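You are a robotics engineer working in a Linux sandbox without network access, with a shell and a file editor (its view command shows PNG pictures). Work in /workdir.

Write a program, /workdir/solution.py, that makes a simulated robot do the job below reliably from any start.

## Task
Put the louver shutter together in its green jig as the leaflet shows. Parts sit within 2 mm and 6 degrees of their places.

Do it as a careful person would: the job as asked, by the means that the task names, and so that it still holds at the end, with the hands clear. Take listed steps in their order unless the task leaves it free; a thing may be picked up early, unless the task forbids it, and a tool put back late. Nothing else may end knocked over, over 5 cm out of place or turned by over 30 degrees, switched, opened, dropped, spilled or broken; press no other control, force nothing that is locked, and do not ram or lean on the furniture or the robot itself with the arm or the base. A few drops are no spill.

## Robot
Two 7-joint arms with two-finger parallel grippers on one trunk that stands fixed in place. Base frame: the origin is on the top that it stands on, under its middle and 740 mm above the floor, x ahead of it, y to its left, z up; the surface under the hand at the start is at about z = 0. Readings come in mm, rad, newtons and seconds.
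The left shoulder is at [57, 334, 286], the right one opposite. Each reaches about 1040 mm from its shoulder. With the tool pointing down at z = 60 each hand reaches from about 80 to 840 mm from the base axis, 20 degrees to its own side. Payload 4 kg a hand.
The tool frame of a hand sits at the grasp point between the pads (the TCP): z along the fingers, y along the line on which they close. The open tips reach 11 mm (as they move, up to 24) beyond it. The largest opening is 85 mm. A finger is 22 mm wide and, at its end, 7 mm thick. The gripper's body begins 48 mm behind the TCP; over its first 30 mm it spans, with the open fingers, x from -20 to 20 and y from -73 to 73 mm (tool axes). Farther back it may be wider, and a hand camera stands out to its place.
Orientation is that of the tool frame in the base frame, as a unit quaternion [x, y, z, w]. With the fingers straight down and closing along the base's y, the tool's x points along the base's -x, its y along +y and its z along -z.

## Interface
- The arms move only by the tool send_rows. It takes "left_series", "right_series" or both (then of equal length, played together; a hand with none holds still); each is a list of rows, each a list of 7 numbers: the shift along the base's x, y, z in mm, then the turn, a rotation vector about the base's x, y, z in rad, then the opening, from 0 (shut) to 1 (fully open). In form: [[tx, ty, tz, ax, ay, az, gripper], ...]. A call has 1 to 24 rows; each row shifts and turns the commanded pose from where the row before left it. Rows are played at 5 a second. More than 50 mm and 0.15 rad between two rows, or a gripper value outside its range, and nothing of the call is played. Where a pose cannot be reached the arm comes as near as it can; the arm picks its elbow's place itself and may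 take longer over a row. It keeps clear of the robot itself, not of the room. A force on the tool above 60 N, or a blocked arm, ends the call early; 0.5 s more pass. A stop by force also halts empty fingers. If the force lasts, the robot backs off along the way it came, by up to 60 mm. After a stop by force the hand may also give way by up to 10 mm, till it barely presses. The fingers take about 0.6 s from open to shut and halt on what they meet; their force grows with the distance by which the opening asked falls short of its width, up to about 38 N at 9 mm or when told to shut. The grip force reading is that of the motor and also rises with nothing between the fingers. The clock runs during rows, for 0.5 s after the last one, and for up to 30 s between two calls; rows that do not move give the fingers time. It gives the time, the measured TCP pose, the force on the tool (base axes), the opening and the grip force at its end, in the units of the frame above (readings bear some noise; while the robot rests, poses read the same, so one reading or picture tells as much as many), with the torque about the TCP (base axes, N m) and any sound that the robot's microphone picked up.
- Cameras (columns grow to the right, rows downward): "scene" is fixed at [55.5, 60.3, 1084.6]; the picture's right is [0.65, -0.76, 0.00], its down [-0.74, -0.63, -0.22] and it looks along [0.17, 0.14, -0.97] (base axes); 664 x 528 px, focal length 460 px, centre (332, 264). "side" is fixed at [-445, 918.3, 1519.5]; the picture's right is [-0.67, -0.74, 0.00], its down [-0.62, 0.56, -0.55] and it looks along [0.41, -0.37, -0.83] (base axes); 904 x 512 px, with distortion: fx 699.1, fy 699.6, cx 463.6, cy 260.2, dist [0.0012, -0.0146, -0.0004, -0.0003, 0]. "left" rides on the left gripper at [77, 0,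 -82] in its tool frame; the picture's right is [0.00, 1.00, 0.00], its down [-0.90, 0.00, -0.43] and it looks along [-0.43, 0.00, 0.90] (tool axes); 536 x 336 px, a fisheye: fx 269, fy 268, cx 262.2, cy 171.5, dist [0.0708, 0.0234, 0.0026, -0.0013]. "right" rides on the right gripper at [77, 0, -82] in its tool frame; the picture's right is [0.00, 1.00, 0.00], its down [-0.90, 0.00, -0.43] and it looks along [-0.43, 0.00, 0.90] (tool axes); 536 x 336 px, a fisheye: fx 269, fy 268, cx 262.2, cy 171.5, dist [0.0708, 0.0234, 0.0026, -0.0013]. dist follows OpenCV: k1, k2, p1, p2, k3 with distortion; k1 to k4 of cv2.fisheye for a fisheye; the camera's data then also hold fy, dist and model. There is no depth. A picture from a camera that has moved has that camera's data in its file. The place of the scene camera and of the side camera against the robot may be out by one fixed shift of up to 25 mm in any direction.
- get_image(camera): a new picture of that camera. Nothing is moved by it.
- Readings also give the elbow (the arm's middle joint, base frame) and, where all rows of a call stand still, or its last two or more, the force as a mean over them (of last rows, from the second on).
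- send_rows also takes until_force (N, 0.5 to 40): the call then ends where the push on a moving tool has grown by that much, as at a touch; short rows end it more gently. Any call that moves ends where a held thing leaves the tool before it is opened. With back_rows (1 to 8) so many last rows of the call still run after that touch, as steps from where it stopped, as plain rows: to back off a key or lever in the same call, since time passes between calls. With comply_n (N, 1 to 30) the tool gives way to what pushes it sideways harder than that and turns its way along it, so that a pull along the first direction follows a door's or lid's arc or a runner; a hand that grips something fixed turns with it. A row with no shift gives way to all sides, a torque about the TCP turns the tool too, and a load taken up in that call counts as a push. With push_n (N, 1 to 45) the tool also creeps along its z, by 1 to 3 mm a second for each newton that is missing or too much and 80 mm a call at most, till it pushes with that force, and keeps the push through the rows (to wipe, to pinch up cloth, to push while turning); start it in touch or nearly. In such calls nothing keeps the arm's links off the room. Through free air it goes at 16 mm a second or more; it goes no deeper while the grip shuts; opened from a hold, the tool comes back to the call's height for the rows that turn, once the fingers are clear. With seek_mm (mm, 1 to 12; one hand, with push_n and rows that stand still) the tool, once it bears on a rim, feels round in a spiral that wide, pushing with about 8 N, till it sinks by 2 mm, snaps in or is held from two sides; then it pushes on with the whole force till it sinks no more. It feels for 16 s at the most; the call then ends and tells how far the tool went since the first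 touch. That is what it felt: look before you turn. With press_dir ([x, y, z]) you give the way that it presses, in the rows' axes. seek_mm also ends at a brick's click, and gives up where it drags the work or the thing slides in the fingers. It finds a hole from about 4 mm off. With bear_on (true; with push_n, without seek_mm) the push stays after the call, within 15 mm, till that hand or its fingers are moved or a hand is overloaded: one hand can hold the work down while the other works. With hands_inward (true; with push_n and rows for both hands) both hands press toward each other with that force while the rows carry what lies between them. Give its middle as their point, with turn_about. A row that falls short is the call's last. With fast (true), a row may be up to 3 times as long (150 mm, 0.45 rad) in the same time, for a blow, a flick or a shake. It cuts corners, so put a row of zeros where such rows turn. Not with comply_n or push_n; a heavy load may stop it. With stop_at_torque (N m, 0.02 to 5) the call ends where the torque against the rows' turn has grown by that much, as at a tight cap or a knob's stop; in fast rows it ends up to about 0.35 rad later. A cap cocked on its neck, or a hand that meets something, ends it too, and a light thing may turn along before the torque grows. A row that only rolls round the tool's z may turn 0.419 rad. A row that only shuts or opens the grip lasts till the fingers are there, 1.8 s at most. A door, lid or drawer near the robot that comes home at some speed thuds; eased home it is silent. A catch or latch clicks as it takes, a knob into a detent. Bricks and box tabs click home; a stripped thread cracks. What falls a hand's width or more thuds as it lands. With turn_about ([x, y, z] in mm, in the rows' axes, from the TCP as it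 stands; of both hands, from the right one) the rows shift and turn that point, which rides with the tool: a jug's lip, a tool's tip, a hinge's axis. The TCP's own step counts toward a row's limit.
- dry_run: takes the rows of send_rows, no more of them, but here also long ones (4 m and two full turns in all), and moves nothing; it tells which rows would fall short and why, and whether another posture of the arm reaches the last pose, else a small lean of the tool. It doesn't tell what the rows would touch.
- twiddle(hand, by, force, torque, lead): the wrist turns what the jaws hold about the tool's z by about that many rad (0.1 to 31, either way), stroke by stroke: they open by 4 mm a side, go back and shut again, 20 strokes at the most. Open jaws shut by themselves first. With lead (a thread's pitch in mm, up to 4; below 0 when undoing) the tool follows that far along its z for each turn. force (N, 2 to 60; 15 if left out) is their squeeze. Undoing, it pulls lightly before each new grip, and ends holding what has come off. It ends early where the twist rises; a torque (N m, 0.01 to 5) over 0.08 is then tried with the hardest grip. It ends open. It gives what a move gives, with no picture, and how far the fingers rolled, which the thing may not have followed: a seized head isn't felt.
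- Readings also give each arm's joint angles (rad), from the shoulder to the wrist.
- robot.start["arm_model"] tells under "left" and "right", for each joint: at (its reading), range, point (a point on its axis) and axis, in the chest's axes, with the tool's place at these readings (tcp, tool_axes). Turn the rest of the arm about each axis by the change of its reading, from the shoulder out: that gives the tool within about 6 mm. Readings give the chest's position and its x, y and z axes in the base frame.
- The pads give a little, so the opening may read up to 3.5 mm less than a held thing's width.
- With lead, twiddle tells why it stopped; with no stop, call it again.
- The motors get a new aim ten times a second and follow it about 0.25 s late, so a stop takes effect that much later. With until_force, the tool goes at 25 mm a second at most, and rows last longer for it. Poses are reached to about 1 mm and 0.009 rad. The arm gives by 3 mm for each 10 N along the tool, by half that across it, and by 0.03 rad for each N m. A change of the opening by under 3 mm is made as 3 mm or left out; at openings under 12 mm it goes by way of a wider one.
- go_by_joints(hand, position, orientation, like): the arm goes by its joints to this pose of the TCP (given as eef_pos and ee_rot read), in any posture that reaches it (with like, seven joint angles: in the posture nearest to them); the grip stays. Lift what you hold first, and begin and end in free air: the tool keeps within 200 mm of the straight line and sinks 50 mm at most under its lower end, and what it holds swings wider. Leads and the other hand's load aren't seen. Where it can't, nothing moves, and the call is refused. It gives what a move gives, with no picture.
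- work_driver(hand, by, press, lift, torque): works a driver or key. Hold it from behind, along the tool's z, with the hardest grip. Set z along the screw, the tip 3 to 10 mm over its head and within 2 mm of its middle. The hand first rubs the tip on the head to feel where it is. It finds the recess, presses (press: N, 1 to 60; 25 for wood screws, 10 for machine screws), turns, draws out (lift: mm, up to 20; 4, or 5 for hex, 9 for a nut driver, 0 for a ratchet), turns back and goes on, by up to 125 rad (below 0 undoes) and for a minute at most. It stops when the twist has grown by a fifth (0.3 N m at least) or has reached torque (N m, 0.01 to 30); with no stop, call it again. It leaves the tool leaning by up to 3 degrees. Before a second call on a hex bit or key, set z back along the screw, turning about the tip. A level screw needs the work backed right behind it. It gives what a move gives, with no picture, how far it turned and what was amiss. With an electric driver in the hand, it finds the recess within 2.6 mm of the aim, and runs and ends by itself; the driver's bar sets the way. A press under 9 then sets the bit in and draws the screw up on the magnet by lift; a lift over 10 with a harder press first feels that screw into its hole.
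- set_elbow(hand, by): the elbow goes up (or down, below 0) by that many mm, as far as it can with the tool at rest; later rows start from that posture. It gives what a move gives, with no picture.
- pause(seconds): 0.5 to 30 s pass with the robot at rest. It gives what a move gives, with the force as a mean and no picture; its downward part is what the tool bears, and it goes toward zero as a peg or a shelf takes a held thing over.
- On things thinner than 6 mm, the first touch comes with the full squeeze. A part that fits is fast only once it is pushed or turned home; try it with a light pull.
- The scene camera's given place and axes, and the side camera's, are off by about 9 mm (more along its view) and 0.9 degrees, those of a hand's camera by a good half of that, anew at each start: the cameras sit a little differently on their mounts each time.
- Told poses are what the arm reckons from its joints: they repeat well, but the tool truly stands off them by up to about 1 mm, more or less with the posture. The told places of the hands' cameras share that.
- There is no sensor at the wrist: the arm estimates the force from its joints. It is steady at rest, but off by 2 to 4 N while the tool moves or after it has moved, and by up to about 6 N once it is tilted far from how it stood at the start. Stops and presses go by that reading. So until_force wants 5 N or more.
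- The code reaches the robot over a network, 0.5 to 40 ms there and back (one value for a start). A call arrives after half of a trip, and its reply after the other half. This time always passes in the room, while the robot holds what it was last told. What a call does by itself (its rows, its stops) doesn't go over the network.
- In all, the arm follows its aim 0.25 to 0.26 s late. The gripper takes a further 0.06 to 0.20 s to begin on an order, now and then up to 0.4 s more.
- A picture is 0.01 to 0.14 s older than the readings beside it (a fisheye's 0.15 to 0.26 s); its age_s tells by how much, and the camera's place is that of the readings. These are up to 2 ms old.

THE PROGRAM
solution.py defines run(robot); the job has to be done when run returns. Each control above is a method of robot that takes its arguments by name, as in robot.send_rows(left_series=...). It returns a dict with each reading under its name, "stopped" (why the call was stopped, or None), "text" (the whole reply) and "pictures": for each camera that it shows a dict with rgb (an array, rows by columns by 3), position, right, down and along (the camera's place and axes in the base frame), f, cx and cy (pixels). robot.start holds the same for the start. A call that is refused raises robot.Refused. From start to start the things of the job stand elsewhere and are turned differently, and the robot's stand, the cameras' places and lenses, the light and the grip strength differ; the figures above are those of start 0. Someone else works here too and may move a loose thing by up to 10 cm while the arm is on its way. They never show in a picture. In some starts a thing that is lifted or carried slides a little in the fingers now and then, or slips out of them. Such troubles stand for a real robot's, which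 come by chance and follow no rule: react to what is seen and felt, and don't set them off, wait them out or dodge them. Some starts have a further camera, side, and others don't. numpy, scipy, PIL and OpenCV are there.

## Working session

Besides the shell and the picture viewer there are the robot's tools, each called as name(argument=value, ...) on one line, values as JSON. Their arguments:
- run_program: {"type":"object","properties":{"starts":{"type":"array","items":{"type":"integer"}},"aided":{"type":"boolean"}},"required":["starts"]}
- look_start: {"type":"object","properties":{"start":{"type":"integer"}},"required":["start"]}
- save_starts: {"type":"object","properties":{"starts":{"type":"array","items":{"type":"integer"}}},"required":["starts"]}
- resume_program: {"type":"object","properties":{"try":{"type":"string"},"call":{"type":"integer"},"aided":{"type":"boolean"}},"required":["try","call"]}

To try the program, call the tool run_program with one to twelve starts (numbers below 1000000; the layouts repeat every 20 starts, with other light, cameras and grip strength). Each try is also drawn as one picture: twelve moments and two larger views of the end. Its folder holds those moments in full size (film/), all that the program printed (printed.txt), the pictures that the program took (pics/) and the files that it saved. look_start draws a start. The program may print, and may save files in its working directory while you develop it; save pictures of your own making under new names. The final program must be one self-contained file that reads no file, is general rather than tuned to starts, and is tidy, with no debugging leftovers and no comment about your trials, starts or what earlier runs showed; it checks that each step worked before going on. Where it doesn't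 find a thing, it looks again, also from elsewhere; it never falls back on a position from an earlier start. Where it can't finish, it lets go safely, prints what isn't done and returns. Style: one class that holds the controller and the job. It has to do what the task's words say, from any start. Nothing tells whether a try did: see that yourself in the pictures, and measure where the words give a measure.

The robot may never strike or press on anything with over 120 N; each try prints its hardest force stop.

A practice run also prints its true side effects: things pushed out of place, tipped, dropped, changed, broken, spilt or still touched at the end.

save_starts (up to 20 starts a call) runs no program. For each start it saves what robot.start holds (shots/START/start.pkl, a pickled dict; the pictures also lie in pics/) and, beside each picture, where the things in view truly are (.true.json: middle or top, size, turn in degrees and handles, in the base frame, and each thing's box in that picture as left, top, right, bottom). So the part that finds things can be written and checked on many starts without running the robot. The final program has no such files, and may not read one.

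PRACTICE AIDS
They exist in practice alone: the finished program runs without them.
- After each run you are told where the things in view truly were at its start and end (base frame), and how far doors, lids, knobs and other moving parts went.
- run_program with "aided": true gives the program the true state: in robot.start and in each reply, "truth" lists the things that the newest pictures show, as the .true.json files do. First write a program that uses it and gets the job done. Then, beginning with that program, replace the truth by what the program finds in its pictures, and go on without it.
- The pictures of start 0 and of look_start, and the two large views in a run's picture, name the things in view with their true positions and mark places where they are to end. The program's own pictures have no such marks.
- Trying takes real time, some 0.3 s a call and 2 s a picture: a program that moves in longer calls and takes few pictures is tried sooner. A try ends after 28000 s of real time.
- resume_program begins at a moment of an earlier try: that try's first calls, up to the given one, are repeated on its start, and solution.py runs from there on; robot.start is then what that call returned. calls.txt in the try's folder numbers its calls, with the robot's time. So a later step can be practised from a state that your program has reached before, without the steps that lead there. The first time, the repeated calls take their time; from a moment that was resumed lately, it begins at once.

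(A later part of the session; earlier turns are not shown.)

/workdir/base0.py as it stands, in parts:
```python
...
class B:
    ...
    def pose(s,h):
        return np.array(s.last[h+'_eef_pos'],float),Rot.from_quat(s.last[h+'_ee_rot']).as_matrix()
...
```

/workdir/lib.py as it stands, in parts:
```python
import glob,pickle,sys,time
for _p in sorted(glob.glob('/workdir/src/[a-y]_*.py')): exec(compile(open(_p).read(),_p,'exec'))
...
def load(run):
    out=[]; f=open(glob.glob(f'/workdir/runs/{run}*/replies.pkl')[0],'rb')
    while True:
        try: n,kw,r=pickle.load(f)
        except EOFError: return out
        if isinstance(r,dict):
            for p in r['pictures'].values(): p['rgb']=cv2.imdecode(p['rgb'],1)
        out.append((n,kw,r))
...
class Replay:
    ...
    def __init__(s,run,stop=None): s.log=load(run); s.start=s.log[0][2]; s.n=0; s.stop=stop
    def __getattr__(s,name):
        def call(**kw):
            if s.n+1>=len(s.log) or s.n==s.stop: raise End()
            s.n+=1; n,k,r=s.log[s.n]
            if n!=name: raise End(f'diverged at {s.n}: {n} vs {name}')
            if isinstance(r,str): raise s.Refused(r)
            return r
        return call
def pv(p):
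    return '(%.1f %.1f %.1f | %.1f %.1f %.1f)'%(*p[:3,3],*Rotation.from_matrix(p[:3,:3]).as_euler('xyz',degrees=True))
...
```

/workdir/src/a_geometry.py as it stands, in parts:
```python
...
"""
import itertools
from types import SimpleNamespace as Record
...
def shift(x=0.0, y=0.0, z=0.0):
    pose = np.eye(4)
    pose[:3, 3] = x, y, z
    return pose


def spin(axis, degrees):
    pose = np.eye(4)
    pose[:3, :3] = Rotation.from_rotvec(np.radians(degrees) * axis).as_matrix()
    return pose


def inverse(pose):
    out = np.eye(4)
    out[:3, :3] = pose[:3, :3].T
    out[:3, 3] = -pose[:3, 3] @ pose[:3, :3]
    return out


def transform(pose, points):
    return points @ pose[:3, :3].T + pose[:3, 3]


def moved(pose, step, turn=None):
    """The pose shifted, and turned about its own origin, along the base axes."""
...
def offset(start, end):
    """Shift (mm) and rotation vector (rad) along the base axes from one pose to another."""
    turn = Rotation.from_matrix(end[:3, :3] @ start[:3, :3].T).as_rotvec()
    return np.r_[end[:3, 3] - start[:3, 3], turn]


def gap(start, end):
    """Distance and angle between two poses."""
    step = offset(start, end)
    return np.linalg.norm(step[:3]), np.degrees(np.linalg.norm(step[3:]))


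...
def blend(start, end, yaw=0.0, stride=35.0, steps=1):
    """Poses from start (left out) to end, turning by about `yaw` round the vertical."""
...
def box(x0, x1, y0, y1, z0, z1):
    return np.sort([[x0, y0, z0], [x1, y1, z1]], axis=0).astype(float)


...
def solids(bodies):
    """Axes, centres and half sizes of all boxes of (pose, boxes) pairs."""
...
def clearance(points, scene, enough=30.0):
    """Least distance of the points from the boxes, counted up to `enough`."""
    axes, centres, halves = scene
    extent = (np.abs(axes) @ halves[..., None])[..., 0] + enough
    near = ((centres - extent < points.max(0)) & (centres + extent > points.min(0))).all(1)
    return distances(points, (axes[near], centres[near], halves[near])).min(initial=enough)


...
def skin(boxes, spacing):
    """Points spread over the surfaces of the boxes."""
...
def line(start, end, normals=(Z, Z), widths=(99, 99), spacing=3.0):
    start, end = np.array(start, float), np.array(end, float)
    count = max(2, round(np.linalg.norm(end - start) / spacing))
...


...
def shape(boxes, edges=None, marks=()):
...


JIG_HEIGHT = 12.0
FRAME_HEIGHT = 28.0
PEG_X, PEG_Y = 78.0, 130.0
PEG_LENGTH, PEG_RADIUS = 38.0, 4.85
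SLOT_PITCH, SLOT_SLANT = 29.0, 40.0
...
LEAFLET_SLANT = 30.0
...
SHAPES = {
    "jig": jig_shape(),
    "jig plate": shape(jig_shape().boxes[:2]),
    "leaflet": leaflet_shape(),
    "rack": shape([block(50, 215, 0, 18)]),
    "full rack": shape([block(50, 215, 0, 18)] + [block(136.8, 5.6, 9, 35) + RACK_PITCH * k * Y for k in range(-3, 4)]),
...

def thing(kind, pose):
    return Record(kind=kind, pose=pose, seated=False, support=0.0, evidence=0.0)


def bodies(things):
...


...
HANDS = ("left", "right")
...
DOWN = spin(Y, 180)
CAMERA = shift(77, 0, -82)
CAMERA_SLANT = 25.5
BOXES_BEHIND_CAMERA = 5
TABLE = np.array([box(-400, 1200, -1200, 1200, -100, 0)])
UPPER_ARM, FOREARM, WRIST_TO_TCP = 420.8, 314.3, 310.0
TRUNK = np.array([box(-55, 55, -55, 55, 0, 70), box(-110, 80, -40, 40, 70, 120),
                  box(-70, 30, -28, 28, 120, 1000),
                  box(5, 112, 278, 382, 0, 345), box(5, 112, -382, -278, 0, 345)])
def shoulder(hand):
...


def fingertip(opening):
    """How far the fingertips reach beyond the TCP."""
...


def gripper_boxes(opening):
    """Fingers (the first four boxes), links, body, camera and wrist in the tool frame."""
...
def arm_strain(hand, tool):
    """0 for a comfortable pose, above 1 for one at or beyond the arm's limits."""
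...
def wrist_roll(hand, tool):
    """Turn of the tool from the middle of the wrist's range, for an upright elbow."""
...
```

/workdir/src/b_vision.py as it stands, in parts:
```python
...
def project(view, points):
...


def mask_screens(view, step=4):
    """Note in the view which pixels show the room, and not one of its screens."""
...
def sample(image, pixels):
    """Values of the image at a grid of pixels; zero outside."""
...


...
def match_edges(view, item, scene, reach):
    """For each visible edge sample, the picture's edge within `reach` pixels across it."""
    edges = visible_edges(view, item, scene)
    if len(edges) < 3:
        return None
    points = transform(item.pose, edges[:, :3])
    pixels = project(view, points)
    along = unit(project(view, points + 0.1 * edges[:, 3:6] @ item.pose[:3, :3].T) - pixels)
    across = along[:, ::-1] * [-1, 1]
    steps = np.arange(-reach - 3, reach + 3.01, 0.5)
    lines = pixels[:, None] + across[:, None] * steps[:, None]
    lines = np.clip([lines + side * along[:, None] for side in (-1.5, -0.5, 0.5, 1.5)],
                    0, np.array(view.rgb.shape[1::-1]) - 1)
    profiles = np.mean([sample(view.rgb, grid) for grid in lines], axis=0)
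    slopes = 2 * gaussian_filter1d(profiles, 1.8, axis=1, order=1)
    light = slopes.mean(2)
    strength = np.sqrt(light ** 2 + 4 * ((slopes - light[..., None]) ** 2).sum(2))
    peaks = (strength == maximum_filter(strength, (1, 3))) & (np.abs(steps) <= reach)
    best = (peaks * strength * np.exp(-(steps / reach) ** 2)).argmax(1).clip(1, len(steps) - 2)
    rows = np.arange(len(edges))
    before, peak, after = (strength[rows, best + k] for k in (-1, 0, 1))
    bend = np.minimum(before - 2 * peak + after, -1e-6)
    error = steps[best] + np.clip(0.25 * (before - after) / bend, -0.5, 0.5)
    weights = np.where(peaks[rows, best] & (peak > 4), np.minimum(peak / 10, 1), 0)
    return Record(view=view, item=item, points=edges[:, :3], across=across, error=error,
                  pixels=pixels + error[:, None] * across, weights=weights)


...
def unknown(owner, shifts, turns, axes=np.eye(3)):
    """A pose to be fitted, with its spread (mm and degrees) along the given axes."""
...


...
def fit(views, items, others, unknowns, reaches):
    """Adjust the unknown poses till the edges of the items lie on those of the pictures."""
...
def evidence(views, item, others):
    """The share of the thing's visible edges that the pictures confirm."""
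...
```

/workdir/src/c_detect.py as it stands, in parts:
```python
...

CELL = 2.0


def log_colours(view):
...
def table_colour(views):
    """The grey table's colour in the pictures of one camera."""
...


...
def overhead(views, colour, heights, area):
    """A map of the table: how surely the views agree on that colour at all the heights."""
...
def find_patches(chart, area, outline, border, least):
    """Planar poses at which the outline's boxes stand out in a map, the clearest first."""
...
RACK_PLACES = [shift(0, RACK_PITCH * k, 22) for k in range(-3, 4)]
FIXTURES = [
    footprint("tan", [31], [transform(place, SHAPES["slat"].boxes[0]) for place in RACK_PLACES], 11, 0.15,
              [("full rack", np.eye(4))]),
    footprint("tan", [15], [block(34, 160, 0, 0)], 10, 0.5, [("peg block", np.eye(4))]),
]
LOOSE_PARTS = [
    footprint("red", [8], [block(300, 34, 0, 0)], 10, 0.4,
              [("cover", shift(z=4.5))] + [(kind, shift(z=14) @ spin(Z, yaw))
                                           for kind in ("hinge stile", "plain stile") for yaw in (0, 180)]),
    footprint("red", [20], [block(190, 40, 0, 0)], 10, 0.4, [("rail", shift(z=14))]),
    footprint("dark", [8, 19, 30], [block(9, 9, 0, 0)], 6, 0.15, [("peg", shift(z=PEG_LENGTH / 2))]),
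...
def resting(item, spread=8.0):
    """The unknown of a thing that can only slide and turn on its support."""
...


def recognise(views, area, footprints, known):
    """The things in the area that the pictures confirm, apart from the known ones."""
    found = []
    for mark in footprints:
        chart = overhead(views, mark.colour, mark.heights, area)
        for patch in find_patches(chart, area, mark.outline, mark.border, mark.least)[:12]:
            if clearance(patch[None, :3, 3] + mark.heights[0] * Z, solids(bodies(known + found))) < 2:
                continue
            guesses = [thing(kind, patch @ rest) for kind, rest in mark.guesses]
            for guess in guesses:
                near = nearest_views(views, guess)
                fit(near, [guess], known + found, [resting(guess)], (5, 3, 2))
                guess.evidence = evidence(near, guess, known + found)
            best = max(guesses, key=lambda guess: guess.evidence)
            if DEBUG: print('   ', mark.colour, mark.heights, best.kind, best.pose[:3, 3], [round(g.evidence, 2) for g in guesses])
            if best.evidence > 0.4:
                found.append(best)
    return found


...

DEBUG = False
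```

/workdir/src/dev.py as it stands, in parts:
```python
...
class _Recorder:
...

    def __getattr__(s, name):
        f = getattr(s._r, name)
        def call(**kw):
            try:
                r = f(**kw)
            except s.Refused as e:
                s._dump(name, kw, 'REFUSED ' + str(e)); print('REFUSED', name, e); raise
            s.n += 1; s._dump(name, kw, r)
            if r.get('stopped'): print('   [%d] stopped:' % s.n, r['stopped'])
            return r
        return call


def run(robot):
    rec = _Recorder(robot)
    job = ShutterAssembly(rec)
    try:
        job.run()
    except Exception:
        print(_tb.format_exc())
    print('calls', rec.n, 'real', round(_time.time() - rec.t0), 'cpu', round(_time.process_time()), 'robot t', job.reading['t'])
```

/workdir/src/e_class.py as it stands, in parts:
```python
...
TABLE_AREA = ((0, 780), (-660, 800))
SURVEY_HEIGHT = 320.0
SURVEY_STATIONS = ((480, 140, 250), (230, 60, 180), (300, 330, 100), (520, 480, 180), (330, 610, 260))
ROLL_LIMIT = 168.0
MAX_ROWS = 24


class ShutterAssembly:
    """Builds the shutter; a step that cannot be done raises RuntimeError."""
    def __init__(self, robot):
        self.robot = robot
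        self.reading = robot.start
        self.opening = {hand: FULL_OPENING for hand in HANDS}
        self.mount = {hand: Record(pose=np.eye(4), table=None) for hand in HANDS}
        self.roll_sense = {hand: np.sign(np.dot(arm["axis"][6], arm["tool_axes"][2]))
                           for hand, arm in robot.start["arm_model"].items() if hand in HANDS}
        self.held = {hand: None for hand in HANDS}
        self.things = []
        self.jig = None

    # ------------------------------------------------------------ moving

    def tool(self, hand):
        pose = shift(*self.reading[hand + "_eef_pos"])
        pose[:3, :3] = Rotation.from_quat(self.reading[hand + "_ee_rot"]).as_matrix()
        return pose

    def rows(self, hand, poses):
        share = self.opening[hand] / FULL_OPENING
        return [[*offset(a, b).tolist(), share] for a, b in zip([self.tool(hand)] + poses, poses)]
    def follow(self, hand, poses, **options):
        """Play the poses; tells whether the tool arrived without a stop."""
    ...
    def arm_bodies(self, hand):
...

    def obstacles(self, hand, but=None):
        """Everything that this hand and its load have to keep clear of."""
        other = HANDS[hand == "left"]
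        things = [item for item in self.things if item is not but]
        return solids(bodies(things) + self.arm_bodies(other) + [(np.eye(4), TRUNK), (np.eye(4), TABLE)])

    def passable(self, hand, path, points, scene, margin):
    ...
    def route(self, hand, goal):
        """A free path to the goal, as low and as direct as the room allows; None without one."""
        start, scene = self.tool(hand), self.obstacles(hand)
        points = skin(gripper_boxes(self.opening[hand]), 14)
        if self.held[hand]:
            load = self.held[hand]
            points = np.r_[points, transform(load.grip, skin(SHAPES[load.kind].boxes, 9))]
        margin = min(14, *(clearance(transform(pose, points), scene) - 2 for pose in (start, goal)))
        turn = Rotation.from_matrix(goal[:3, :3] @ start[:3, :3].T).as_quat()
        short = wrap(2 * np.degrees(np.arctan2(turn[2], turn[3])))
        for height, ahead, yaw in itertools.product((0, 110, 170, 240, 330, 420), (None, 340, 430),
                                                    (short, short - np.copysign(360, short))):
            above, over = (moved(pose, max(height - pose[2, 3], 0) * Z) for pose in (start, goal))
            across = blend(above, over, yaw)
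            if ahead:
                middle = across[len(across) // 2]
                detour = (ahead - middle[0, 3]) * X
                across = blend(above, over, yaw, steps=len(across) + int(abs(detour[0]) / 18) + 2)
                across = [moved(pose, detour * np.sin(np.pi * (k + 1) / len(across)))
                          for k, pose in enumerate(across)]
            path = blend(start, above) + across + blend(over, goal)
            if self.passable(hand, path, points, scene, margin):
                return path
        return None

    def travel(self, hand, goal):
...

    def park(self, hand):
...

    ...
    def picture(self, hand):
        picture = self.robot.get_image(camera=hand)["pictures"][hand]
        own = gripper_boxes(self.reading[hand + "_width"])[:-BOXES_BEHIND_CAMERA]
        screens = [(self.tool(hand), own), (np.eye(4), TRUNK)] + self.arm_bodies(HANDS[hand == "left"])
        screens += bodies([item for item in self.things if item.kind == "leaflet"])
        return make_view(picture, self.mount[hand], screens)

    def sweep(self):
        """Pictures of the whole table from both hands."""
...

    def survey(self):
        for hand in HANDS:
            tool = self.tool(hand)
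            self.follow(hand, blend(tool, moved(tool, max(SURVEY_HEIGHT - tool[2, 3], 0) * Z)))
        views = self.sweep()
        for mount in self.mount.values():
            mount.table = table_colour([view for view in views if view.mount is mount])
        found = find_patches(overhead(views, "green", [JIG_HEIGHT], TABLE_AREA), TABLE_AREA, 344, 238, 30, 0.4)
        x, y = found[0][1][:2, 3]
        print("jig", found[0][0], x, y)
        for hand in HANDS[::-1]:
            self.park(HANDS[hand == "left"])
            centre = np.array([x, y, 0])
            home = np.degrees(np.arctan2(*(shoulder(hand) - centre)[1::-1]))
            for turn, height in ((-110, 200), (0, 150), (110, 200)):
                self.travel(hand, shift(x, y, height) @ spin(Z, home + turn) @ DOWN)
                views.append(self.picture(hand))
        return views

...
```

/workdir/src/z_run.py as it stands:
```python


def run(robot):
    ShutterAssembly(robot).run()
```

View /workdir/v/a.png

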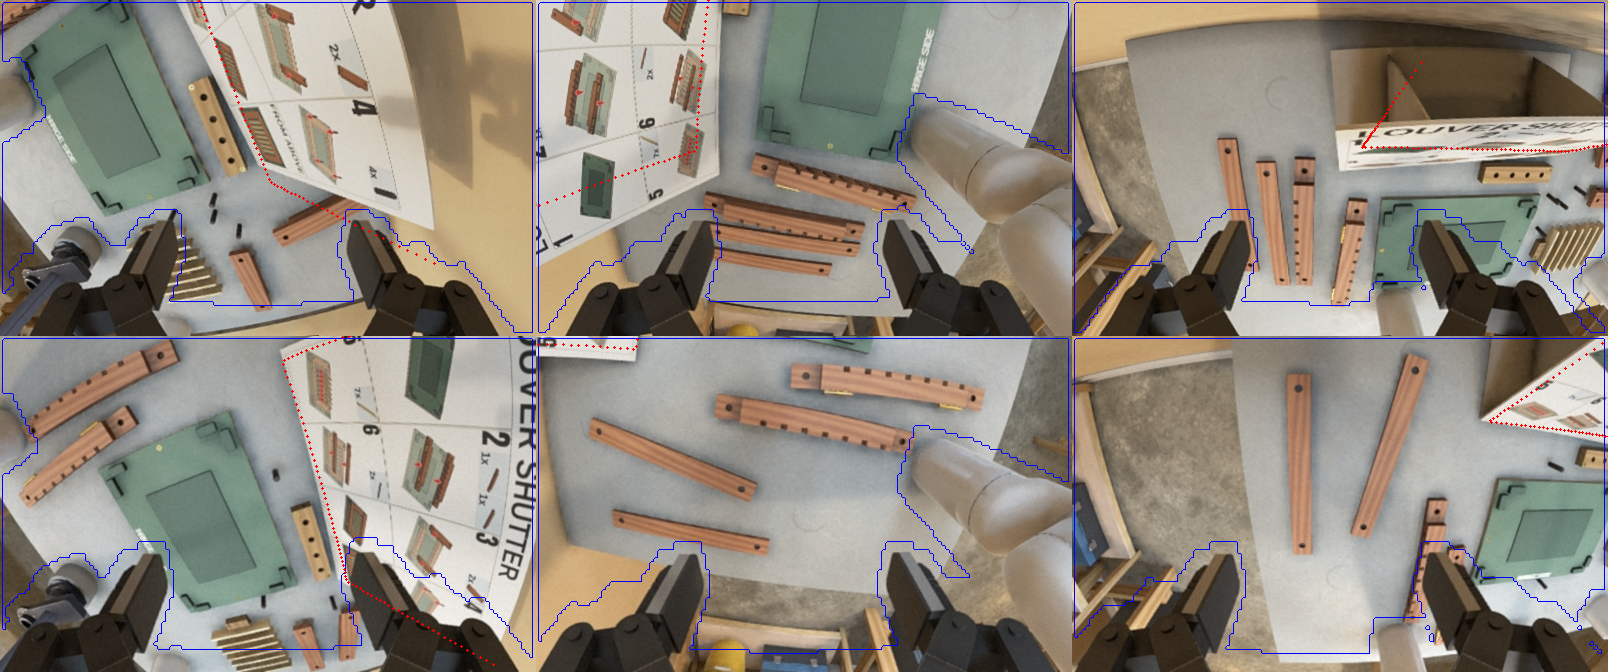

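```bash
cd /workdir; cat > t5.py <<'E'
from lib import *
import lib
for sgn,name in ((1,'L'),(-1,'R')):
    lib.SHAPES[name]=shape([box(1,2,0,1,0,1)],np.concatenate([line((0,0,0),(0,0,240),(-X,-X),spacing=10),line((0,0,0),(0,-sgn*200,0),(-X,-X),spacing=10)]))
lib.SHAPES['T']=shape([box(1,2,0,1,0,1)],line((0,-150,0),(0,150,0),(-X,-X),spacing=10))
for run in ['007_start0','007_start3','008_start24','008_start10','008_start32','008_start16','008_start31']:
    V,jig,leaf,tr=pickle.load(open(f'/tmp/{run}.pkl','rb'))
    for v in V: v.rgb=v.rgb.astype(np.float32); v.screens=v.screens[:-1]; mask_screens(v)
    t=time.time(); C=[]
    for sgn,name in ((1,'L'),(-1,'R')):
        res=[]
        for dx in (190,214,240):
          for dy in range(110,321,20):
            leaf=thing(name,jig.pose@shift(dx,sgn*dy,-6)@spin(Y,30))
            fit(V,[leaf],[jig],[unknown(leaf,(20,20,.1),(.01,2,1))],(12,6,3))
            res.append((evidence(V,leaf,[jig]),dx,dy,leaf))
        res.sort(key=lambda r:-r[0]); leaf=res[0][3]; C.append(leaf.pose)
        print(run,name,pv(inverse(jig.pose)@leaf.pose),[float(round(r[0],2)) for r in res[:6]],round(time.time()-t,1))
    mid=C[0].copy(); mid[:3,3]=(C[0][:3,3]+C[1][:3,3])/2
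    print('   top',sorted([(round(float(evidence(V,thing('T',mid@shift(z=h)),[])),2),h) for h in range(220,400,2)])[-3:])
E
python3 t5.py
```

```text
007_start0 L (173.3 247.3 -6.0 | 0.0 30.0 4.3) [0.91, 0.89, 0.75, 0.72, 0.72, 0.69] 1.0
007_start0 R (204.5 -171.7 -6.0 | 0.0 30.2 4.0) [0.76, 0.64, 0.59, 0.58, 0.49, 0.45] 1.9
   top [(0.44, 270), (0.52, 272), (0.75, 302)]
007_start3 L (213.9 210.3 -6.1 | 0.0 30.3 -0.1) [0.92, 0.92, 0.8, 0.72, 0.71, 0.71] 0.9
007_start3 R (214.2 -210.5 -6.0 | 0.0 30.5 0.1) [0.91, 0.91, 0.79, 0.77, 0.72, 0.72] 1.9
   top [(0.47, 270), (0.48, 306), (0.49, 268)]
008_start24 L (214.0 197.9 -6.0 | 0.0 30.0 -0.7) [0.94, 0.94, 0.94, 0.94, 0.81, 0.77] 0.9
008_start24 R (209.9 -223.7 -6.0 | 0.0 30.1 -0.5) [0.91, 0.81, 0.76, 0.73, 0.71, 0.7] 1.8
   top [(0.44, 302), (0.48, 268), (0.48, 270)]
008_start10 L (214.1 210.5 -6.0 | 0.0 30.0 -0.0) [0.94, 0.94, 0.85, 0.76, 0.73, 0.73] 0.9
008_start10 R (214.3 -210.3 -6.0 | 0.0 30.1 0.1) [0.92, 0.82, 0.77, 0.73, 0.72, 0.72] 1.8
   top [(0.45, 276), (0.46, 302), (0.53, 270)]
008_start32 L (214.1 210.5 -6.0 | -0.0 30.7 -0.1) [0.89, 0.89, 0.89, 0.71, 0.66, 0.66] 0.8
008_start32 R (214.0 -210.8 -6.0 | 0.0 30.3 0.1) [0.93, 0.93, 0.74, 0.72, 0.68, 0.67] 1.7
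   top [(0.19, 270), (0.3, 268), (0.45, 300)]
008_start16 L (215.6 226.9 -6.0 | -0.0 30.2 -2.7) [0.93, 0.93, 0.84, 0.82, 0.76, 0.73] 0.9
008_start16 R (196.9 -192.7 -6.0 | 0.0 30.7 -2.4) [0.84, 0.73, 0.72, 0.61, 0.56, 0.49] 1.9
   top [(0.47, 268), (0.61, 300), (0.66, 270)]
008_start31 L (213.9 210.5 -6.0 | -0.0 30.3 -0.0) [0.93, 0.93, 0.93, 0.84, 0.84, 0.73] 1.1
008_start31 R (214.2 -210.4 -6.0 | -0.0 30.3 0.1) [0.9, 0.9, 0.82, 0.74, 0.74, 0.73] 2.2
   top [(0.63, 300), (0.66, 268), (0.69, 270)]
```

```bash
cd /workdir; python3 - <<'E'
p='/workdir/src/b_vision.py'; s=open(p).read()
s=s.replace('''    peaks = (strength ==''','''    if item.kind == "peg":
        outward = ((pixels - pixels.mean(0)) * across).sum(1, keepdims=True)
        strength *= light * outward > 0
    peaks = (strength ==''')
s=s.replace('''        outward = ((pixels - pixels.mean(0)) * across).sum(1, keepdims=True)
''','''        outward = ((pixels - project(view, item.pose[:3, 3])) * across).sum(1, keepdims=True)
''')
open(p,'w').write(s)
p='/workdir/src/c_detect.py'; s=open(p).read()
s=s.replace("            if DEBUG: print('   ', mark.colour, mark.heights, best.kind, best.pose[:3, 3], [round(g.evidence, 2) for g in guesses])\n","            if best.evidence > 0.45: print('   seen', best.kind, pv(best.pose), [float(round(g.evidence, 2)) for g in guesses])  #dbg\n")
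s=s.replace("if best.evidence > 0.4:","if best.evidence > SURE:")
s=s.replace("CELL = 2.0\n","CELL = 2.0\nSURE = 0.6\n")
s=s.replace('''

DEBUG = False
''','''

def find_jig(views, area):
    """The jig's rough pose; its lettering tells the hinge side."""
    chart = overhead(views, "green", [JIG_HEIGHT], area)
    patches = find_patches(chart, area, SHAPES["jig"].boxes[:1], 30, 0.4)
    if not patches:
        return None

    def green_at_lettering(pose):
        strip = transform(pose, skin([box(-112, -96, -45, 45, 0, 0)], 4))
        return sample(chart, ((strip[None, :, :2] - np.array(area)[:, 0]) / CELL)[..., ::-1]).mean()
    return min((shift(z=JIG_HEIGHT) @ patches[0] @ spin(Z, yaw) for yaw in (0, 180)), key=green_at_lettering)


def find_leaflet(views, jig):
    """The leaflet that stands somewhere behind the jig."""
    guesses = [thing("leaflet", shift(*jig.pose[:2, 3], 6) @ shift(x, y) @ spin(Z, yaw) @ spin(Y, LEAFLET_SLANT))
               for x, y, yaw in itertools.product(range(165, 270, 25), range(-100, 101, 25), (-3, 3))]
    for guess in guesses:
        fit(views, [guess], [jig], [unknown(guess, (20, 20, 0.1), (0.01, 0.01, 4))], (14, 7, 3))
        guess.evidence = evidence(views, guess, [jig])
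    return max(guesses, key=lambda guess: guess.evidence)
''')
open(p,'w').write(s)
p='/workdir/src/a_geometry.py'; s=open(p).read()
s=s.replace('''    "rack": shape''','''    "wall": shape([box(190, 400, -1200, 1200, 0, 1200)]),
    "rack": shape''')
s=s.replace("return Record(kind=kind, pose=pose, seated=False, support=0.0, evidence=0.0)","return Record(kind=kind, pose=pose, evidence=0.0)")
s+='''

def pv(p): return '(%.1f %.1f %.1f | %.1f %.1f %.1f)' % (*p[:3, 3], *Rotation.from_matrix(p[:3, :3]).as_euler('xyz', degrees=True))  #dbg
'''
open(p,'w').write(s)
E
cat > src/d_parts.py <<'E'


# ---------------------------------------------------------------- the parts and their places

def part(width, top, leans, offsets, depths, alike, landmark, entry, shortfalls=(0,)):
    """How a kind of part is handled; it is gripped across its own y and seated down its own z.

    alike: turns that leave it unchanged; landmark: x of a feature that the camera has to see in
    the hand; entry: height over its place where it begins to engage; shortfalls: heights over
    its place at which it may be let go. The choices for a grip are listed best first.
    """
    grips = []
    for flip, lean, (along, a), (depth, d) in itertools.product(
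            (0, 180), leans, zip(offsets, itertools.count()), zip(depths, itertools.count())):
        tips = shift(along, 0, top - depth + 11 * abs(np.sin(np.radians(lean))))
        tool = tips @ spin(Z, flip) @ DOWN @ spin(Y, lean) @ shift(z=-fingertip(width))
        marks = transform(inverse(tool @ CAMERA), np.array([[-landmark, 0, top], [landmark, 0, top]]))
        angles = np.degrees(np.arctan2(-marks[:, 0], marks[:, 2]))
        if not landmark or ((angles > -3) & (angles < 30)).any():
            grips.append(Record(tool=tool, cost=(lean / 20) ** 2 + 0.15 * a + 0.6 * d))
    return Record(width=width, top=top, grips=sorted(grips, key=lambda grip: grip.cost),
                  alike=alike, entry=entry, shortfalls=shortfalls)


LEANS = (0, -12, 12, -24, 24, -36, 36)
ONE_WAY = [np.eye(4)]
BOTH_WAYS = [np.eye(4), spin(Z, 180)]
STILE = part(34, 14, LEANS, (0, -15, 15, -30, 30, -45, 45), (22, 15, 9), ONE_WAY, 55, 10)
PARTS = {
    "hinge stile": STILE,
    "plain stile": STILE,
    "rail": part(40, 14, LEANS, (0, -12, 12, -25, 25, -40, 40), (20, 14, 9), BOTH_WAYS, 84, 14),
    "cover": part(34, 4.5, LEANS, (-45, 45, -55, 55, -70, 70, -85, 85), (7,), BOTH_WAYS, 136, 10),
    "slat": part(5.6, 13, LEANS, (0, -12, 12, -24, 24), (10, 8), BOTH_WAYS, 68, 31,
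                 (0, 5, 10, 14, 17, 20, 22)),
    "peg": part(2 * PEG_RADIUS, PEG_LENGTH / 2, (0, -15, 15, -30, 30, -45, 45), (0,), (17, 13),
                [spin(X, flip) @ spin(Z, yaw) for flip in (0, 180) for yaw in range(0, 360, 15)],
                0, FRAME_HEIGHT, (4, 9, 13)),
}


def leaflet_places():
    """The places in the jig's frame, in the leaflet's order.

    Each names the earlier places that it has to match, with the points (x, y) where it meets them.
    """
    def place(name, kind, pose, *joints):
        return Record(name=name, kind=kind, pose=pose, joints=joints, item=None)

    lengthwise, middle = spin(Z, -90), FRAME_HEIGHT / 2
    stiles = {x: place(kind, kind, shift(x, 0, middle) @ lengthwise)
              for kind, x in (("hinge stile", -PEG_X), ("plain stile", PEG_X))}
    rails = {y: place(f"rail {n}", "rail", shift(0, y, middle), *[(stiles[x], (x, y)) for x in stiles])
             for n, y in enumerate((PEG_Y, -PEG_Y), 1)}
    pegs = [place(f"peg {n}", "peg", shift(x, y, PEG_LENGTH / 2), (stiles[x], (x, y)), (rails[y], (x, y)))
            for n, (x, y) in enumerate(itertools.product(stiles, rails), 1)]
    slats = [place(f"slat {n}", "slat", shift(0, y, 16) @ spin(X, SLOT_SLANT),
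                   *[(stiles[x], (0.85 * x, y)) for x in stiles])
             for n, y in enumerate(SLOT_PITCH * np.arange(3, -4, -1), 1)]
    covers = [place(f"cover {n}", "cover", shift(x, 0, FRAME_HEIGHT + 4.5) @ lengthwise,
                    *[(stiles[x], (x, y)) for y in rails])
              for n, x in enumerate((PEG_X, -PEG_X), 1)]
    return [*stiles.values(), *rails.values(), *pegs, *slats, *covers]


def matching_pose(place, jig):
    """Where the part has to go so as to meet the parts that are in already."""
    if not place.joints:
        return jig.pose @ place.pose
    points, errors = [], []
    for other, point in place.joints:
        actual = inverse(jig.pose) @ nearest_alike(other.item, jig.pose @ other.pose)
        points.append(np.r_[point, FRAME_HEIGHT / 2])
        errors.append(transform(actual @ inverse(other.pose), points[-1]) - points[-1])
    span = points[1] - points[0]
    turn = np.cross(span, errors[1] - errors[0])[2] / (span @ span + 1)
    return jig.pose @ moved(place.pose, np.mean(errors, axis=0) * [1, 1, 0], turn * Z)


def nearest_alike(item, pose):
    """Of the poses that look the same as the item's own, the nearest to the given one."""
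    return min((item.pose @ turn for turn in PARTS[item.kind].alike), key=lambda own: gap(own, pose)[1])


@functools.lru_cache(maxsize=64)
def gripper_skin(opening):
    boxes = gripper_boxes(opening)
    return np.r_[skin(boxes[:4], 5.5), skin(boxes[4:], 16)]


def effort(hand, tools):
    """How awkward the poses are for the arm."""
    strain = max(arm_strain(hand, tool) for tool in tools)
    roll = abs(wrist_roll(hand, tools[0]))
    return np.inf if strain > 1 or roll > ROLL_LIMIT else 4 * strain ** 3 + (roll / 150) ** 6


def crowding(room):
    """The price of passing a thing at this distance."""
    return np.inf if room < -2.5 else 1.5 * max(2.5 - room, 0) ** 2 + 0.02 * max(8 - room, 0)
E
sed -i 's/^import itertools/import functools\nimport itertools/' src/a_geometry.py
python3 - <<'E'
p='/workdir/src/a_geometry.py'; s=open(p).read()
s=s.replace("BOXES_BEHIND_CAMERA = 5\n","BOXES_BEHIND_CAMERA = 5\nROLL_LIMIT = 165.0\n")
open(p,'w').write(s)
p='/workdir/src/e_class.py'; s=open(p).read()
s=s.replace("ROLL_LIMIT = 168.0\n","LOOK_HEIGHT = 56.0\nHOVER = 9.0\nATTEMPTS = 5\n")
s=s.replace('''        self.things = []
        self.jig = None
''','''        self.jig = None
        self.fixtures = []
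        self.loose = []
        self.places = leaflet_places()

    def seated(self):
        return [place.item for place in self.places if place.item]

    def things(self):
        return self.fixtures + self.seated() + self.loose
''')
s=s.replace("for item in self.things if item is not but]","for item in self.things() if item is not but]")
s=s.replace("for item in self.things if item.kind","for item in self.fixtures if item.kind")
s=s.replace("points = skin(gripper_boxes(self.opening[hand]), 14)","points = gripper_skin(self.opening[hand])")
i=s.index("    def survey(self):")
s=s[:i]+'''    def calibrate(self, views, reaches):
        """Fit the jig together with the true places of the cameras on the hands."""
        unknowns = [resting(self.jig, 20)] + [unknown(mount, 10, 1) for mount in self.mount.values()]
        for kind, stage in zip(("jig plate", "jig"), reaches):
            self.jig.kind = kind
            fit(views, [self.jig], self.things(), unknowns, stage)
            unknowns += [unknown(view.drift, 0.4, 0.06) for view in views]
            for view in views:
                mask_screens(view)

    def survey(self):
        """Find the jig, calibrate on it, and find all else on the table."""
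        for hand in HANDS:
            tool = self.tool(hand)
            self.follow(hand, blend(tool, moved(tool, max(SURVEY_HEIGHT - tool[2, 3], 0) * Z)))
        views = self.sweep()
        for mount in self.mount.values():
            mount.table = table_colour([view for view in views if view.mount is mount])
        pose = find_jig(views, TABLE_AREA)
        if pose is None:
            raise RuntimeError("the jig is not to be seen")
        self.jig = thing("jig", pose)
        self.calibrate(views, [(14, 9, 6), (4,)])
        leaflet = find_leaflet(views, self.jig)
        self.fixtures = [self.jig, leaflet, thing("wall", shift(leaflet.pose[0, 3]))]
        for view in views:
            view.screens += bodies([leaflet])
            view.drift.pose = np.eye(4)
        centre = self.jig.pose[:3, 3]
        for hand in HANDS[::-1]:
            self.park(HANDS[hand == "left"])
            home = np.degrees(np.arctan2(*(shoulder(hand) - centre)[1::-1]))
            for turn, height in ((-110, 200), (0, 150), (110, 200)):
                pose = shift(*centre[:2], height) @ spin(Z, home + turn) @ DOWN
                if self.route(hand, pose):
                    self.travel(hand, pose)
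                    views.append(self.picture(hand))
        self.calibrate(views, [(10, 6, 4), (4, 3, 2, 2)])
        print('jig', pv(self.jig.pose), 'leaflet', pv(leaflet.pose), round(leaflet.evidence, 2), [pv(m.pose) for m in self.mount.values()])  #dbg
        for item in recognise(views, TABLE_AREA, FIXTURES, self.things()):
            if item.kind == "full rack":
                item.kind = "rack"
                self.loose += [thing("slat", item.pose @ place) for place in RACK_PLACES]
            self.fixtures.append(item)
        self.take_in(recognise(views, TABLE_AREA, LOOSE_PARTS, self.things()))

    def take_in(self, found):
        """Add the best confirmed of the found parts, as far as such parts are missing."""
        for item in sorted(found, key=lambda item: -item.evidence):
            needed = sum(place.kind == item.kind and not place.item for place in self.places)
            if sum(other.kind == item.kind for other in self.loose) < needed:
                self.loose.append(item)

    def measure(self, view, item, spread, reaches):
        """Fit a part and the frame in the jig to one view; tells how well the part is confirmed."""
        frame = [other for other in self.seated() if other.kind in FRAME_KINDS and other is not item]
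        unknowns = [spread, unknown(view.drift, 0.5, 0.08)]
        unknowns += [unknown(other, (0.4, 0.4, 0.05), (0.01, 0.01, 0.2)) for other in frame]
        fit([view], [item], self.things(), [spread], reaches)
        fit([view], [item, self.jig] + frame, self.things(), unknowns, (3, 2))
        return evidence([view], item, self.things())

    # ------------------------------------------------------------ planning a grip

    def best_stance(self, hand, tools, width, way, scene, shortfalls, bound):
        """The best of equivalent tool poses at which the fingers shut on or open from a part.

        The tool comes and goes along `way`. Gives None if none costs less than the bound.
        """
        best = None
        rated = [(effort(hand, [tool, moved(tool, 50 * way)]), tool) for tool in tools]
        for awkward, tool in sorted(rated, key=lambda pair: pair[0]):
            for shortfall, play in itertools.product(shortfalls, (5, 3.5, 2)):
                cost = awkward + 0.08 * (shortfall - shortfalls[0]) + 0.15 * (5 - play) ** 2
                for rise in (0, 20, 50):
                    if cost < bound:
                        pose = moved(tool, (shortfall + rise) * way)
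                        cost += crowding(clearance(transform(pose, gripper_skin(width + 2 * play)), scene, 8))
                if cost < bound:
                    bound = cost
                    best = Record(cost=cost, tool=tool, opening=width + 2 * play, shortfall=shortfall)
        return best

    def plan_move(self, items, goal, shortfalls):
        """The part, hand and grip that best bring one of the items to the goal; None without one."""
        best, bound = None, 40.0
        for item, hand in itertools.product(items, HANDS):
            kind, scene = PARTS[item.kind], self.obstacles(hand, but=item, arm=False)
            change = 0.3 * (hand != self.active)
            for grip in kind.grips:
                spare = bound - grip.cost - change - 0.2
                if spare <= 0:
                    break
                pick = self.best_stance(hand, [item.pose @ turn @ grip.tool for turn in kind.alike],
                                        kind.width, Z, scene, (0,), spare)
                drop = pick and self.best_stance(hand, [goal @ turn @ grip.tool for turn in kind.alike],
                                                 kind.width, goal[:3, 2], scene, shortfalls, spare - pick.cost)
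                if drop:
                    bound = grip.cost + change + pick.cost + drop.cost
                    best = Record(item=item, hand=hand, pick=pick, drop=drop, cost=bound)
        return best

    # ------------------------------------------------------------ handling a part

    def set_opening(self, hand, opening):
        self.opening[hand] = opening
        self.follow(hand, [self.tool(hand)] * 3)

    def settle(self, hand, goal):
        """Go straight to the goal and trim what the arm misses it by."""
        for _ in range(3):
            if not self.follow(hand, blend(self.tool(hand), goal, stride=20) + [goal]):
                raise RuntimeError(f"the {hand} hand fell short: {self.reading['stopped']}")
            distance, angle = gap(self.tool(hand), goal)
            if distance < 0.45 and angle < 0.2:
                break

    def advance(self, hand, goal, force, stride=3.0):
        """Go straight to the goal unless a touch comes first; tells how far it still is."""
        self.follow(hand, blend(self.tool(hand), goal, stride=stride), until_force=force)
        return gap(self.tool(hand), goal)[0]

    def pick(self, plan):
        hand, item, kind = plan.hand, plan.item, PARTS[plan.item.kind]
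        grip = inverse(item.pose) @ plan.pick.tool
        rise = LOOK_HEIGHT - transform(plan.pick.tool, gripper_skin(plan.pick.opening))[:, 2].min()
        self.take_over(hand)
        self.opening[hand] = plan.pick.opening + 20
        self.travel(hand, moved(plan.pick.tool, rise * Z))
        view = self.picture(hand)
        before = item.pose  #dbg
        fit([view], [item], self.things(), [resting(item, 3)], (10, 6, 3, 2))
        seen = evidence([view], item, self.things())
        print('  look', round(seen, 2), pv(item.pose), 'moved', offset(before, item.pose)[:3].round(1))  #dbg
        if seen < 0.45:
            self.loose.remove(item)
            raise RuntimeError(f"the {item.kind} is not where it was")
        goal = item.pose @ grip
        self.opening[hand] = plan.pick.opening
        self.settle(hand, moved(goal, rise * Z))
        if self.advance(hand, goal, 10, 5.0) > 2.5:
            raise RuntimeError(f"the fingers met something beside the {item.kind}")
        self.set_opening(hand, 0.0)
        print('  gripped', self.reading[hand + '_width'], self.reading[hand + '_grip_force'], self.reading[hand + '_ft_force'], pv(inverse(goal) @ self.tool(hand)))  #dbg
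        if not max(kind.width - 4.5, 1.2) < self.reading[hand + "_width"] < kind.width + 2:
            self.set_opening(hand, plan.pick.opening)
            raise RuntimeError(f"the fingers did not get the {item.kind}")
        self.loose.remove(item)
        item.grip = inverse(grip)
        self.held[hand] = item
        if not self.follow(hand, blend(self.tool(hand), moved(goal, (rise + 5) * Z), stride=14)):
            raise RuntimeError(f"the {item.kind} did not come up: {self.reading['stopped']}")

    def measure_load(self, hand):
        """Find how the part sits in the fingers."""
        item, tool = self.held[hand], self.tool(hand)
        item.pose = tool @ item.grip
        spread = unknown(item, (4, 1, 4), (1, 5, 1), tool[:3, :3])
        seen = self.measure(self.picture(hand), item, spread, (12, 7, 4))
        print('  in hand', round(seen, 2), pv(inverse(item.grip) @ inverse(tool) @ item.pose), self.reading[hand + '_width'])  #dbg
        if seen < 0.4:
            raise RuntimeError(f"the {item.kind} is not seen in the hand")
        item.grip = inverse(tool) @ item.pose

    def seat(self, plan, place):
        hand, item, kind = plan.hand, plan.item, PARTS[place.kind]
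        way = (self.jig.pose @ place.pose)[:3, 2]
        turn = inverse(matching_pose(place, self.jig)) @ plan.drop.tool @ item.grip
        self.travel(hand, moved(plan.drop.tool, (kind.entry + HOVER) * way))
        for attempt in range(3):
            self.measure_load(hand)
            goal = matching_pose(place, self.jig) @ turn @ inverse(item.grip)
            self.settle(hand, moved(goal, (kind.entry + 3) * way))
            self.advance(hand, moved(goal, (plan.drop.shortfall or -1.5) * way), 10)
            height = offset(goal, self.tool(hand))[:3] @ way
            print('  insert', round(height, 1), 'of', plan.drop.shortfall, pv(inverse(turn @ inverse(item.grip)) @ np.eye(4) * 0 + inverse(matching_pose(place, self.jig)) @ self.tool(hand) @ item.grip @ inverse(turn)), self.reading[hand + '_ft_force'])  #dbg
            if height < plan.drop.shortfall + 2:
                break
            self.settle(hand, moved(goal, (kind.entry + HOVER) * way))
        else:
            raise RuntimeError(f"{place.name} does not go in")
        self.set_opening(hand, plan.drop.opening)
        item.pose = matching_pose(place, self.jig) @ turn
        self.held[hand], place.item = None, item
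        self.follow(hand, blend(self.tool(hand), moved(goal, 50 * way), stride=12) + [moved(goal, 50 * way)] * 2)

    def confirm(self, hand, place):
        item = place.item
        view = self.picture(hand)
        way = (self.jig.pose @ place.pose)[:3, :3]
        base = item.pose
        guesses = []
        for rise in np.arange(0, PARTS[place.kind].shortfalls[-1] + 1, 2.0):
            item.pose = moved(base, rise * way[:, 2])
            fit([view], [item], self.things(), [unknown(item, (1, 1, 2), (1, 1, 1), way)], (4, 3))
            guesses.append((evidence([view], item, self.things()), item.pose))
        item.pose = max(guesses, key=lambda guess: guess[0])[1]
        seen = self.measure(view, item, unknown(item, (1, 1, 2), (1, 1, 1), way), (3,))
        print('  confirm', round(seen, 2), pv(inverse(self.jig.pose @ place.pose) @ nearest_alike(item, self.jig.pose @ place.pose)))  #dbg

    def take_over(self, hand):
        self.park(HANDS[hand == "left"])
        self.active = hand

    def fill(self, place):
        items = [item for item in self.loose if item.kind == place.kind]
        t0 = _time.process_time()  #dbg
        plan = self.plan_move(items, matching_pose(place, self.jig), PARTS[place.kind].shortfalls)
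        if not plan:
            raise RuntimeError(f"no way to bring {place.name}")
        print(place.name, 'call', self.robot.n, plan.hand, 'cost %.1f %.1f %.1f' % (plan.cost, plan.pick.cost, plan.drop.cost), 'grip', pv(inverse(plan.item.pose) @ plan.pick.tool), plan.pick.opening, plan.drop.opening, plan.drop.shortfall, 'cpu %.1f' % (_time.process_time() - t0))  #dbg
        self.pick(plan)
        self.seat(plan, place)
        self.confirm(plan.hand, place)

    def run(self):
        if not self.jig:  #dbg
            self.survey()
        for place in self.places:
            if not place.item:
                self.robot.checkpoint(self)  #dbg
                self.fill(place)
'''
s=s.replace('''    def obstacles(self, hand, but=None):
        """Everything that this hand and its load have to keep clear of."""
        other = HANDS[hand == "left"]
        things = [item for item in self.things() if item is not but]
        return solids(bodies(things) + self.arm_bodies(other) + [(np.eye(4), TRUNK), (np.eye(4), TABLE)])
''','''    def obstacles(self, hand, but=None, arm=True):
        """What this hand and its load have to keep clear of, with or without the other arm."""
        room = bodies([item for item in self.things() if item is not but]) + [(np.eye(4), np.r_[TRUNK, TABLE])]
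        return solids(room + arm * self.arm_bodies(HANDS[hand == "left"]))
''')
s=s.replace("        self.jig = None\n","        self.active = None\n        self.jig = None\n",1)
s=s.replace("MAX_ROWS = 24\n",'MAX_ROWS = 24\nFRAME_KINDS = ("hinge stile", "plain stile", "rail")\n')
open(p,'w').write(s)
p='/workdir/src/a_geometry.py'; s=open(p).read()
s=s.replace('''def thing(kind, pose):
    return Record(kind=kind, pose=pose, evidence=0.0)''','''def thing(kind, pose):
    return Record(key=object(), kind=kind, pose=pose, evidence=0.0, grip=None)''')
open(p,'w').write(s)
p='/workdir/src/dev.py'; s=open(p).read()
s=s.replace('''    def __getattr__(s, name):''','''    def checkpoint(s, job):
        _pickle.dump({k: v for k, v in vars(job).items() if k not in ('robot', 'reading')}, open('state_%03d.pkl' % s.n, 'wb'))

    def __getattr__(s, name):''')
s=s.replace('''    job = ShutterAssembly(rec)
''','''    if 'RESUME' in globals():
        job = ShutterAssembly.__new__(ShutterAssembly)
        vars(job).update(_pickle.load(open(RESUME, 'rb')), robot=rec, reading=robot.start)
        rec.n = int(RESUME[-7:-4])
        if 'left_eef_pos' not in job.reading:
            job.reading = rec.pause(seconds=0.5)
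    else:
        job = ShutterAssembly(rec)
''')
s=s.replace("        job.run()\n","        experiment(job) if 'experiment' in globals() else job.run()\n")
open(p,'w').write(s)
E
cat > build.py <<'E'
import sys,glob
parts=sorted(glob.glob('/workdir/src/[a-y]_*.py'))
args=sys.argv[1:]
if args[:1]==['final']:
    text=''.join(open(p).read() for p in parts+['/workdir/src/z_run.py'])
    text=''.join(l for l in text.splitlines(True) if not l.rstrip().endswith('#dbg'))
else:
    text=''.join(open(p).read() for p in parts+['/workdir/src/dev.py']+[a for a in args if a.endswith('.py')])
    for a in args:
        if a.endswith('.pkl'): text+='\nRESUME = %r\n'%glob.glob('/workdir/runs/'+a)[0]
open('/workdir/solution.py','w').write(text)
E
sed -i 's/^import glob,pickle,sys,time/import glob,pickle,sys,time\n_time=time/; s/^    def __getattr__(s,name):/    def checkpoint(s,job): pass\n    def __getattr__(s,name):/' lib.py
python3 build.py; python3 -c "import solution"
cat > t6.py <<'E'
from lib import *
for run in sys.argv[1:]:
    job=ShutterAssembly(Replay(run)); t=time.time(); print(run)
    try: job.run()
    except End as e: print('end',e,round(time.time()-t))
E
python3 t6.py 007_start3 007_start0
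```

```text
007_start3
jig (336.6 19.9 12.0 | 0.0 0.0 0.0) leaflet (550.3 19.7 6.0 | -0.0 30.0 0.0) 0.83 ['(-1.3 -4.5 5.2 | -0.2 0.6 0.0)', '(-0.5 6.1 10.8 | -0.3 0.2 -0.4)']
   seen full rack (301.8 -310.6 0.1 | -0.0 -0.0 0.1) [0.91]
   seen peg block (507.1 -70.2 0.0 | -0.0 -0.0 -0.0) [0.94]
   seen cover (329.1 515.2 4.5 | -0.0 -0.0 12.1) [0.87, 0.32, 0.3, 0.32, 0.35]
   seen cover (307.7 414.9 4.5 | -0.0 -0.0 1.2) [0.83, 0.27, 0.25, 0.25, 0.3]
   seen plain stile (305.2 343.0 14.1 | 0.0 -0.0 177.6) [0.47, 0.57, 0.61, 0.83, 0.6]
   seen hinge stile (334.4 254.2 14.1 | -0.0 -0.0 -177.1) [0.43, 0.61, 0.86, 0.64, 0.66]
   seen rail (444.8 -295.3 14.0 | -0.0 -0.0 91.1) [0.86]
   seen rail (515.3 -327.9 14.0 | -0.0 -0.0 86.6) [0.83]
   seen peg (394.4 -354.0 19.0 | 0.0 0.0 50.9) [0.89]
   seen peg (653.6 -231.3 19.0 | -0.0 -0.0 165.4) [0.89]
   seen peg (515.0 141.4 19.0 | -0.0 -0.0 45.3) [0.88]
   seen peg (506.8 -185.4 19.0 | -0.0 0.0 109.4) [0.86]
   seen peg (668.5 -230.2 4.8 | 178.7 90.0 -177.0) [0.51]
   seen peg (657.5 -216.7 4.9 | -75.3 90.0 0.0) [0.57]
hinge stile call 40 right cost 0.5 0.2 0.1 grip (0.0 0.0 15.2 | -180.0 0.0 -180.0) 44 44 0 cpu 0.0
end  14
007_start0
jig (236.9 221.2 12.0 | 0.0 -0.0 0.1) leaflet (426.3 258.8 6.0 | 0.0 30.0 4.5) 0.88 ['(-1.6 -1.1 -11.4 | -0.0 0.8 -0.2)', '(-4.8 -1.1 -9.7 | -0.5 0.3 -0.0)']
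   seen full rack (202.3 -109.3 -0.0 | -0.0 -0.0 0.0) [0.88]
   seen peg block (407.5 131.3 0.0 | 0.0 -0.0 0.0) [0.89]
   seen cover (318.3 656.1 4.5 | -0.0 -0.0 -0.5) [0.83, 0.34, 0.29, 0.3, 0.36]
   seen cover (276.0 592.1 4.6 | -0.0 -0.0 0.2) [0.75, 0.33, 0.34, 0.33, 0.36]
   seen plain stile (283.9 534.0 14.1 | 0.0 0.0 176.8) [0.49, 0.57, 0.64, 0.83, 0.59]
   seen hinge stile (204.5 451.8 14.1 | 0.0 -0.0 173.8) [0.42, 0.84, 0.61, 0.66, 0.68]
   seen rail (339.7 -199.3 14.0 | -0.0 0.0 86.0) [0.85]
   seen rail (520.8 -80.0 14.0 | -0.0 -0.0 10.8) [0.91]
   seen peg (262.7 12.7 19.0 | 0.0 0.0 102.8) [0.91]
   seen peg (336.2 -13.0 19.0 | -0.0 0.0 52.0) [0.91]
   seen peg (349.8 19.2 19.0 | -0.0 -0.0 45.8) [0.9]
   seen peg (365.8 -57.6 19.0 | -0.0 0.0 108.1) [0.84]/workdir/src/e_class.py:180: UserWarning: Gimbal lock detected. Setting third angle to zero since it is not possible to uniquely determine all angles.
  self.take_in(recognise(views, TABLE_AREA, LOOSE_PARTS, self.things()))
Traceback (most recent call last):
  File "/workdir/t6.py", line 4, in <module>
    try: job.run()
         ~~~~~~~^^
  File "/workdir/src/e_class.py", line 357, in run
    self.fill(place)
    ~~~~~~~~~^^^^^^^
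  File "/workdir/src/e_class.py", line 345, in fill
    raise RuntimeError(f"no way to bring {place.name}")
RuntimeError: no way to bring hinge stile
```

```bash
cd /workdir; python3 - <<'E'
p='/workdir/src/a_geometry.py'; s=open(p).read()
s=s.replace("def pv(p):","import warnings; warnings.simplefilter('ignore')  #dbg\ndef pv(p):")
open(p,'w').write(s)
p='/workdir/src/c_detect.py'; s=open(p).read()
s=s.replace("if best.evidence > 0.45: print('   seen'","if 0.5 < best.evidence < 0.72: print('   seen'")
open(p,'w').write(s)
E
python3 build.py
```

```text
(no output)
```

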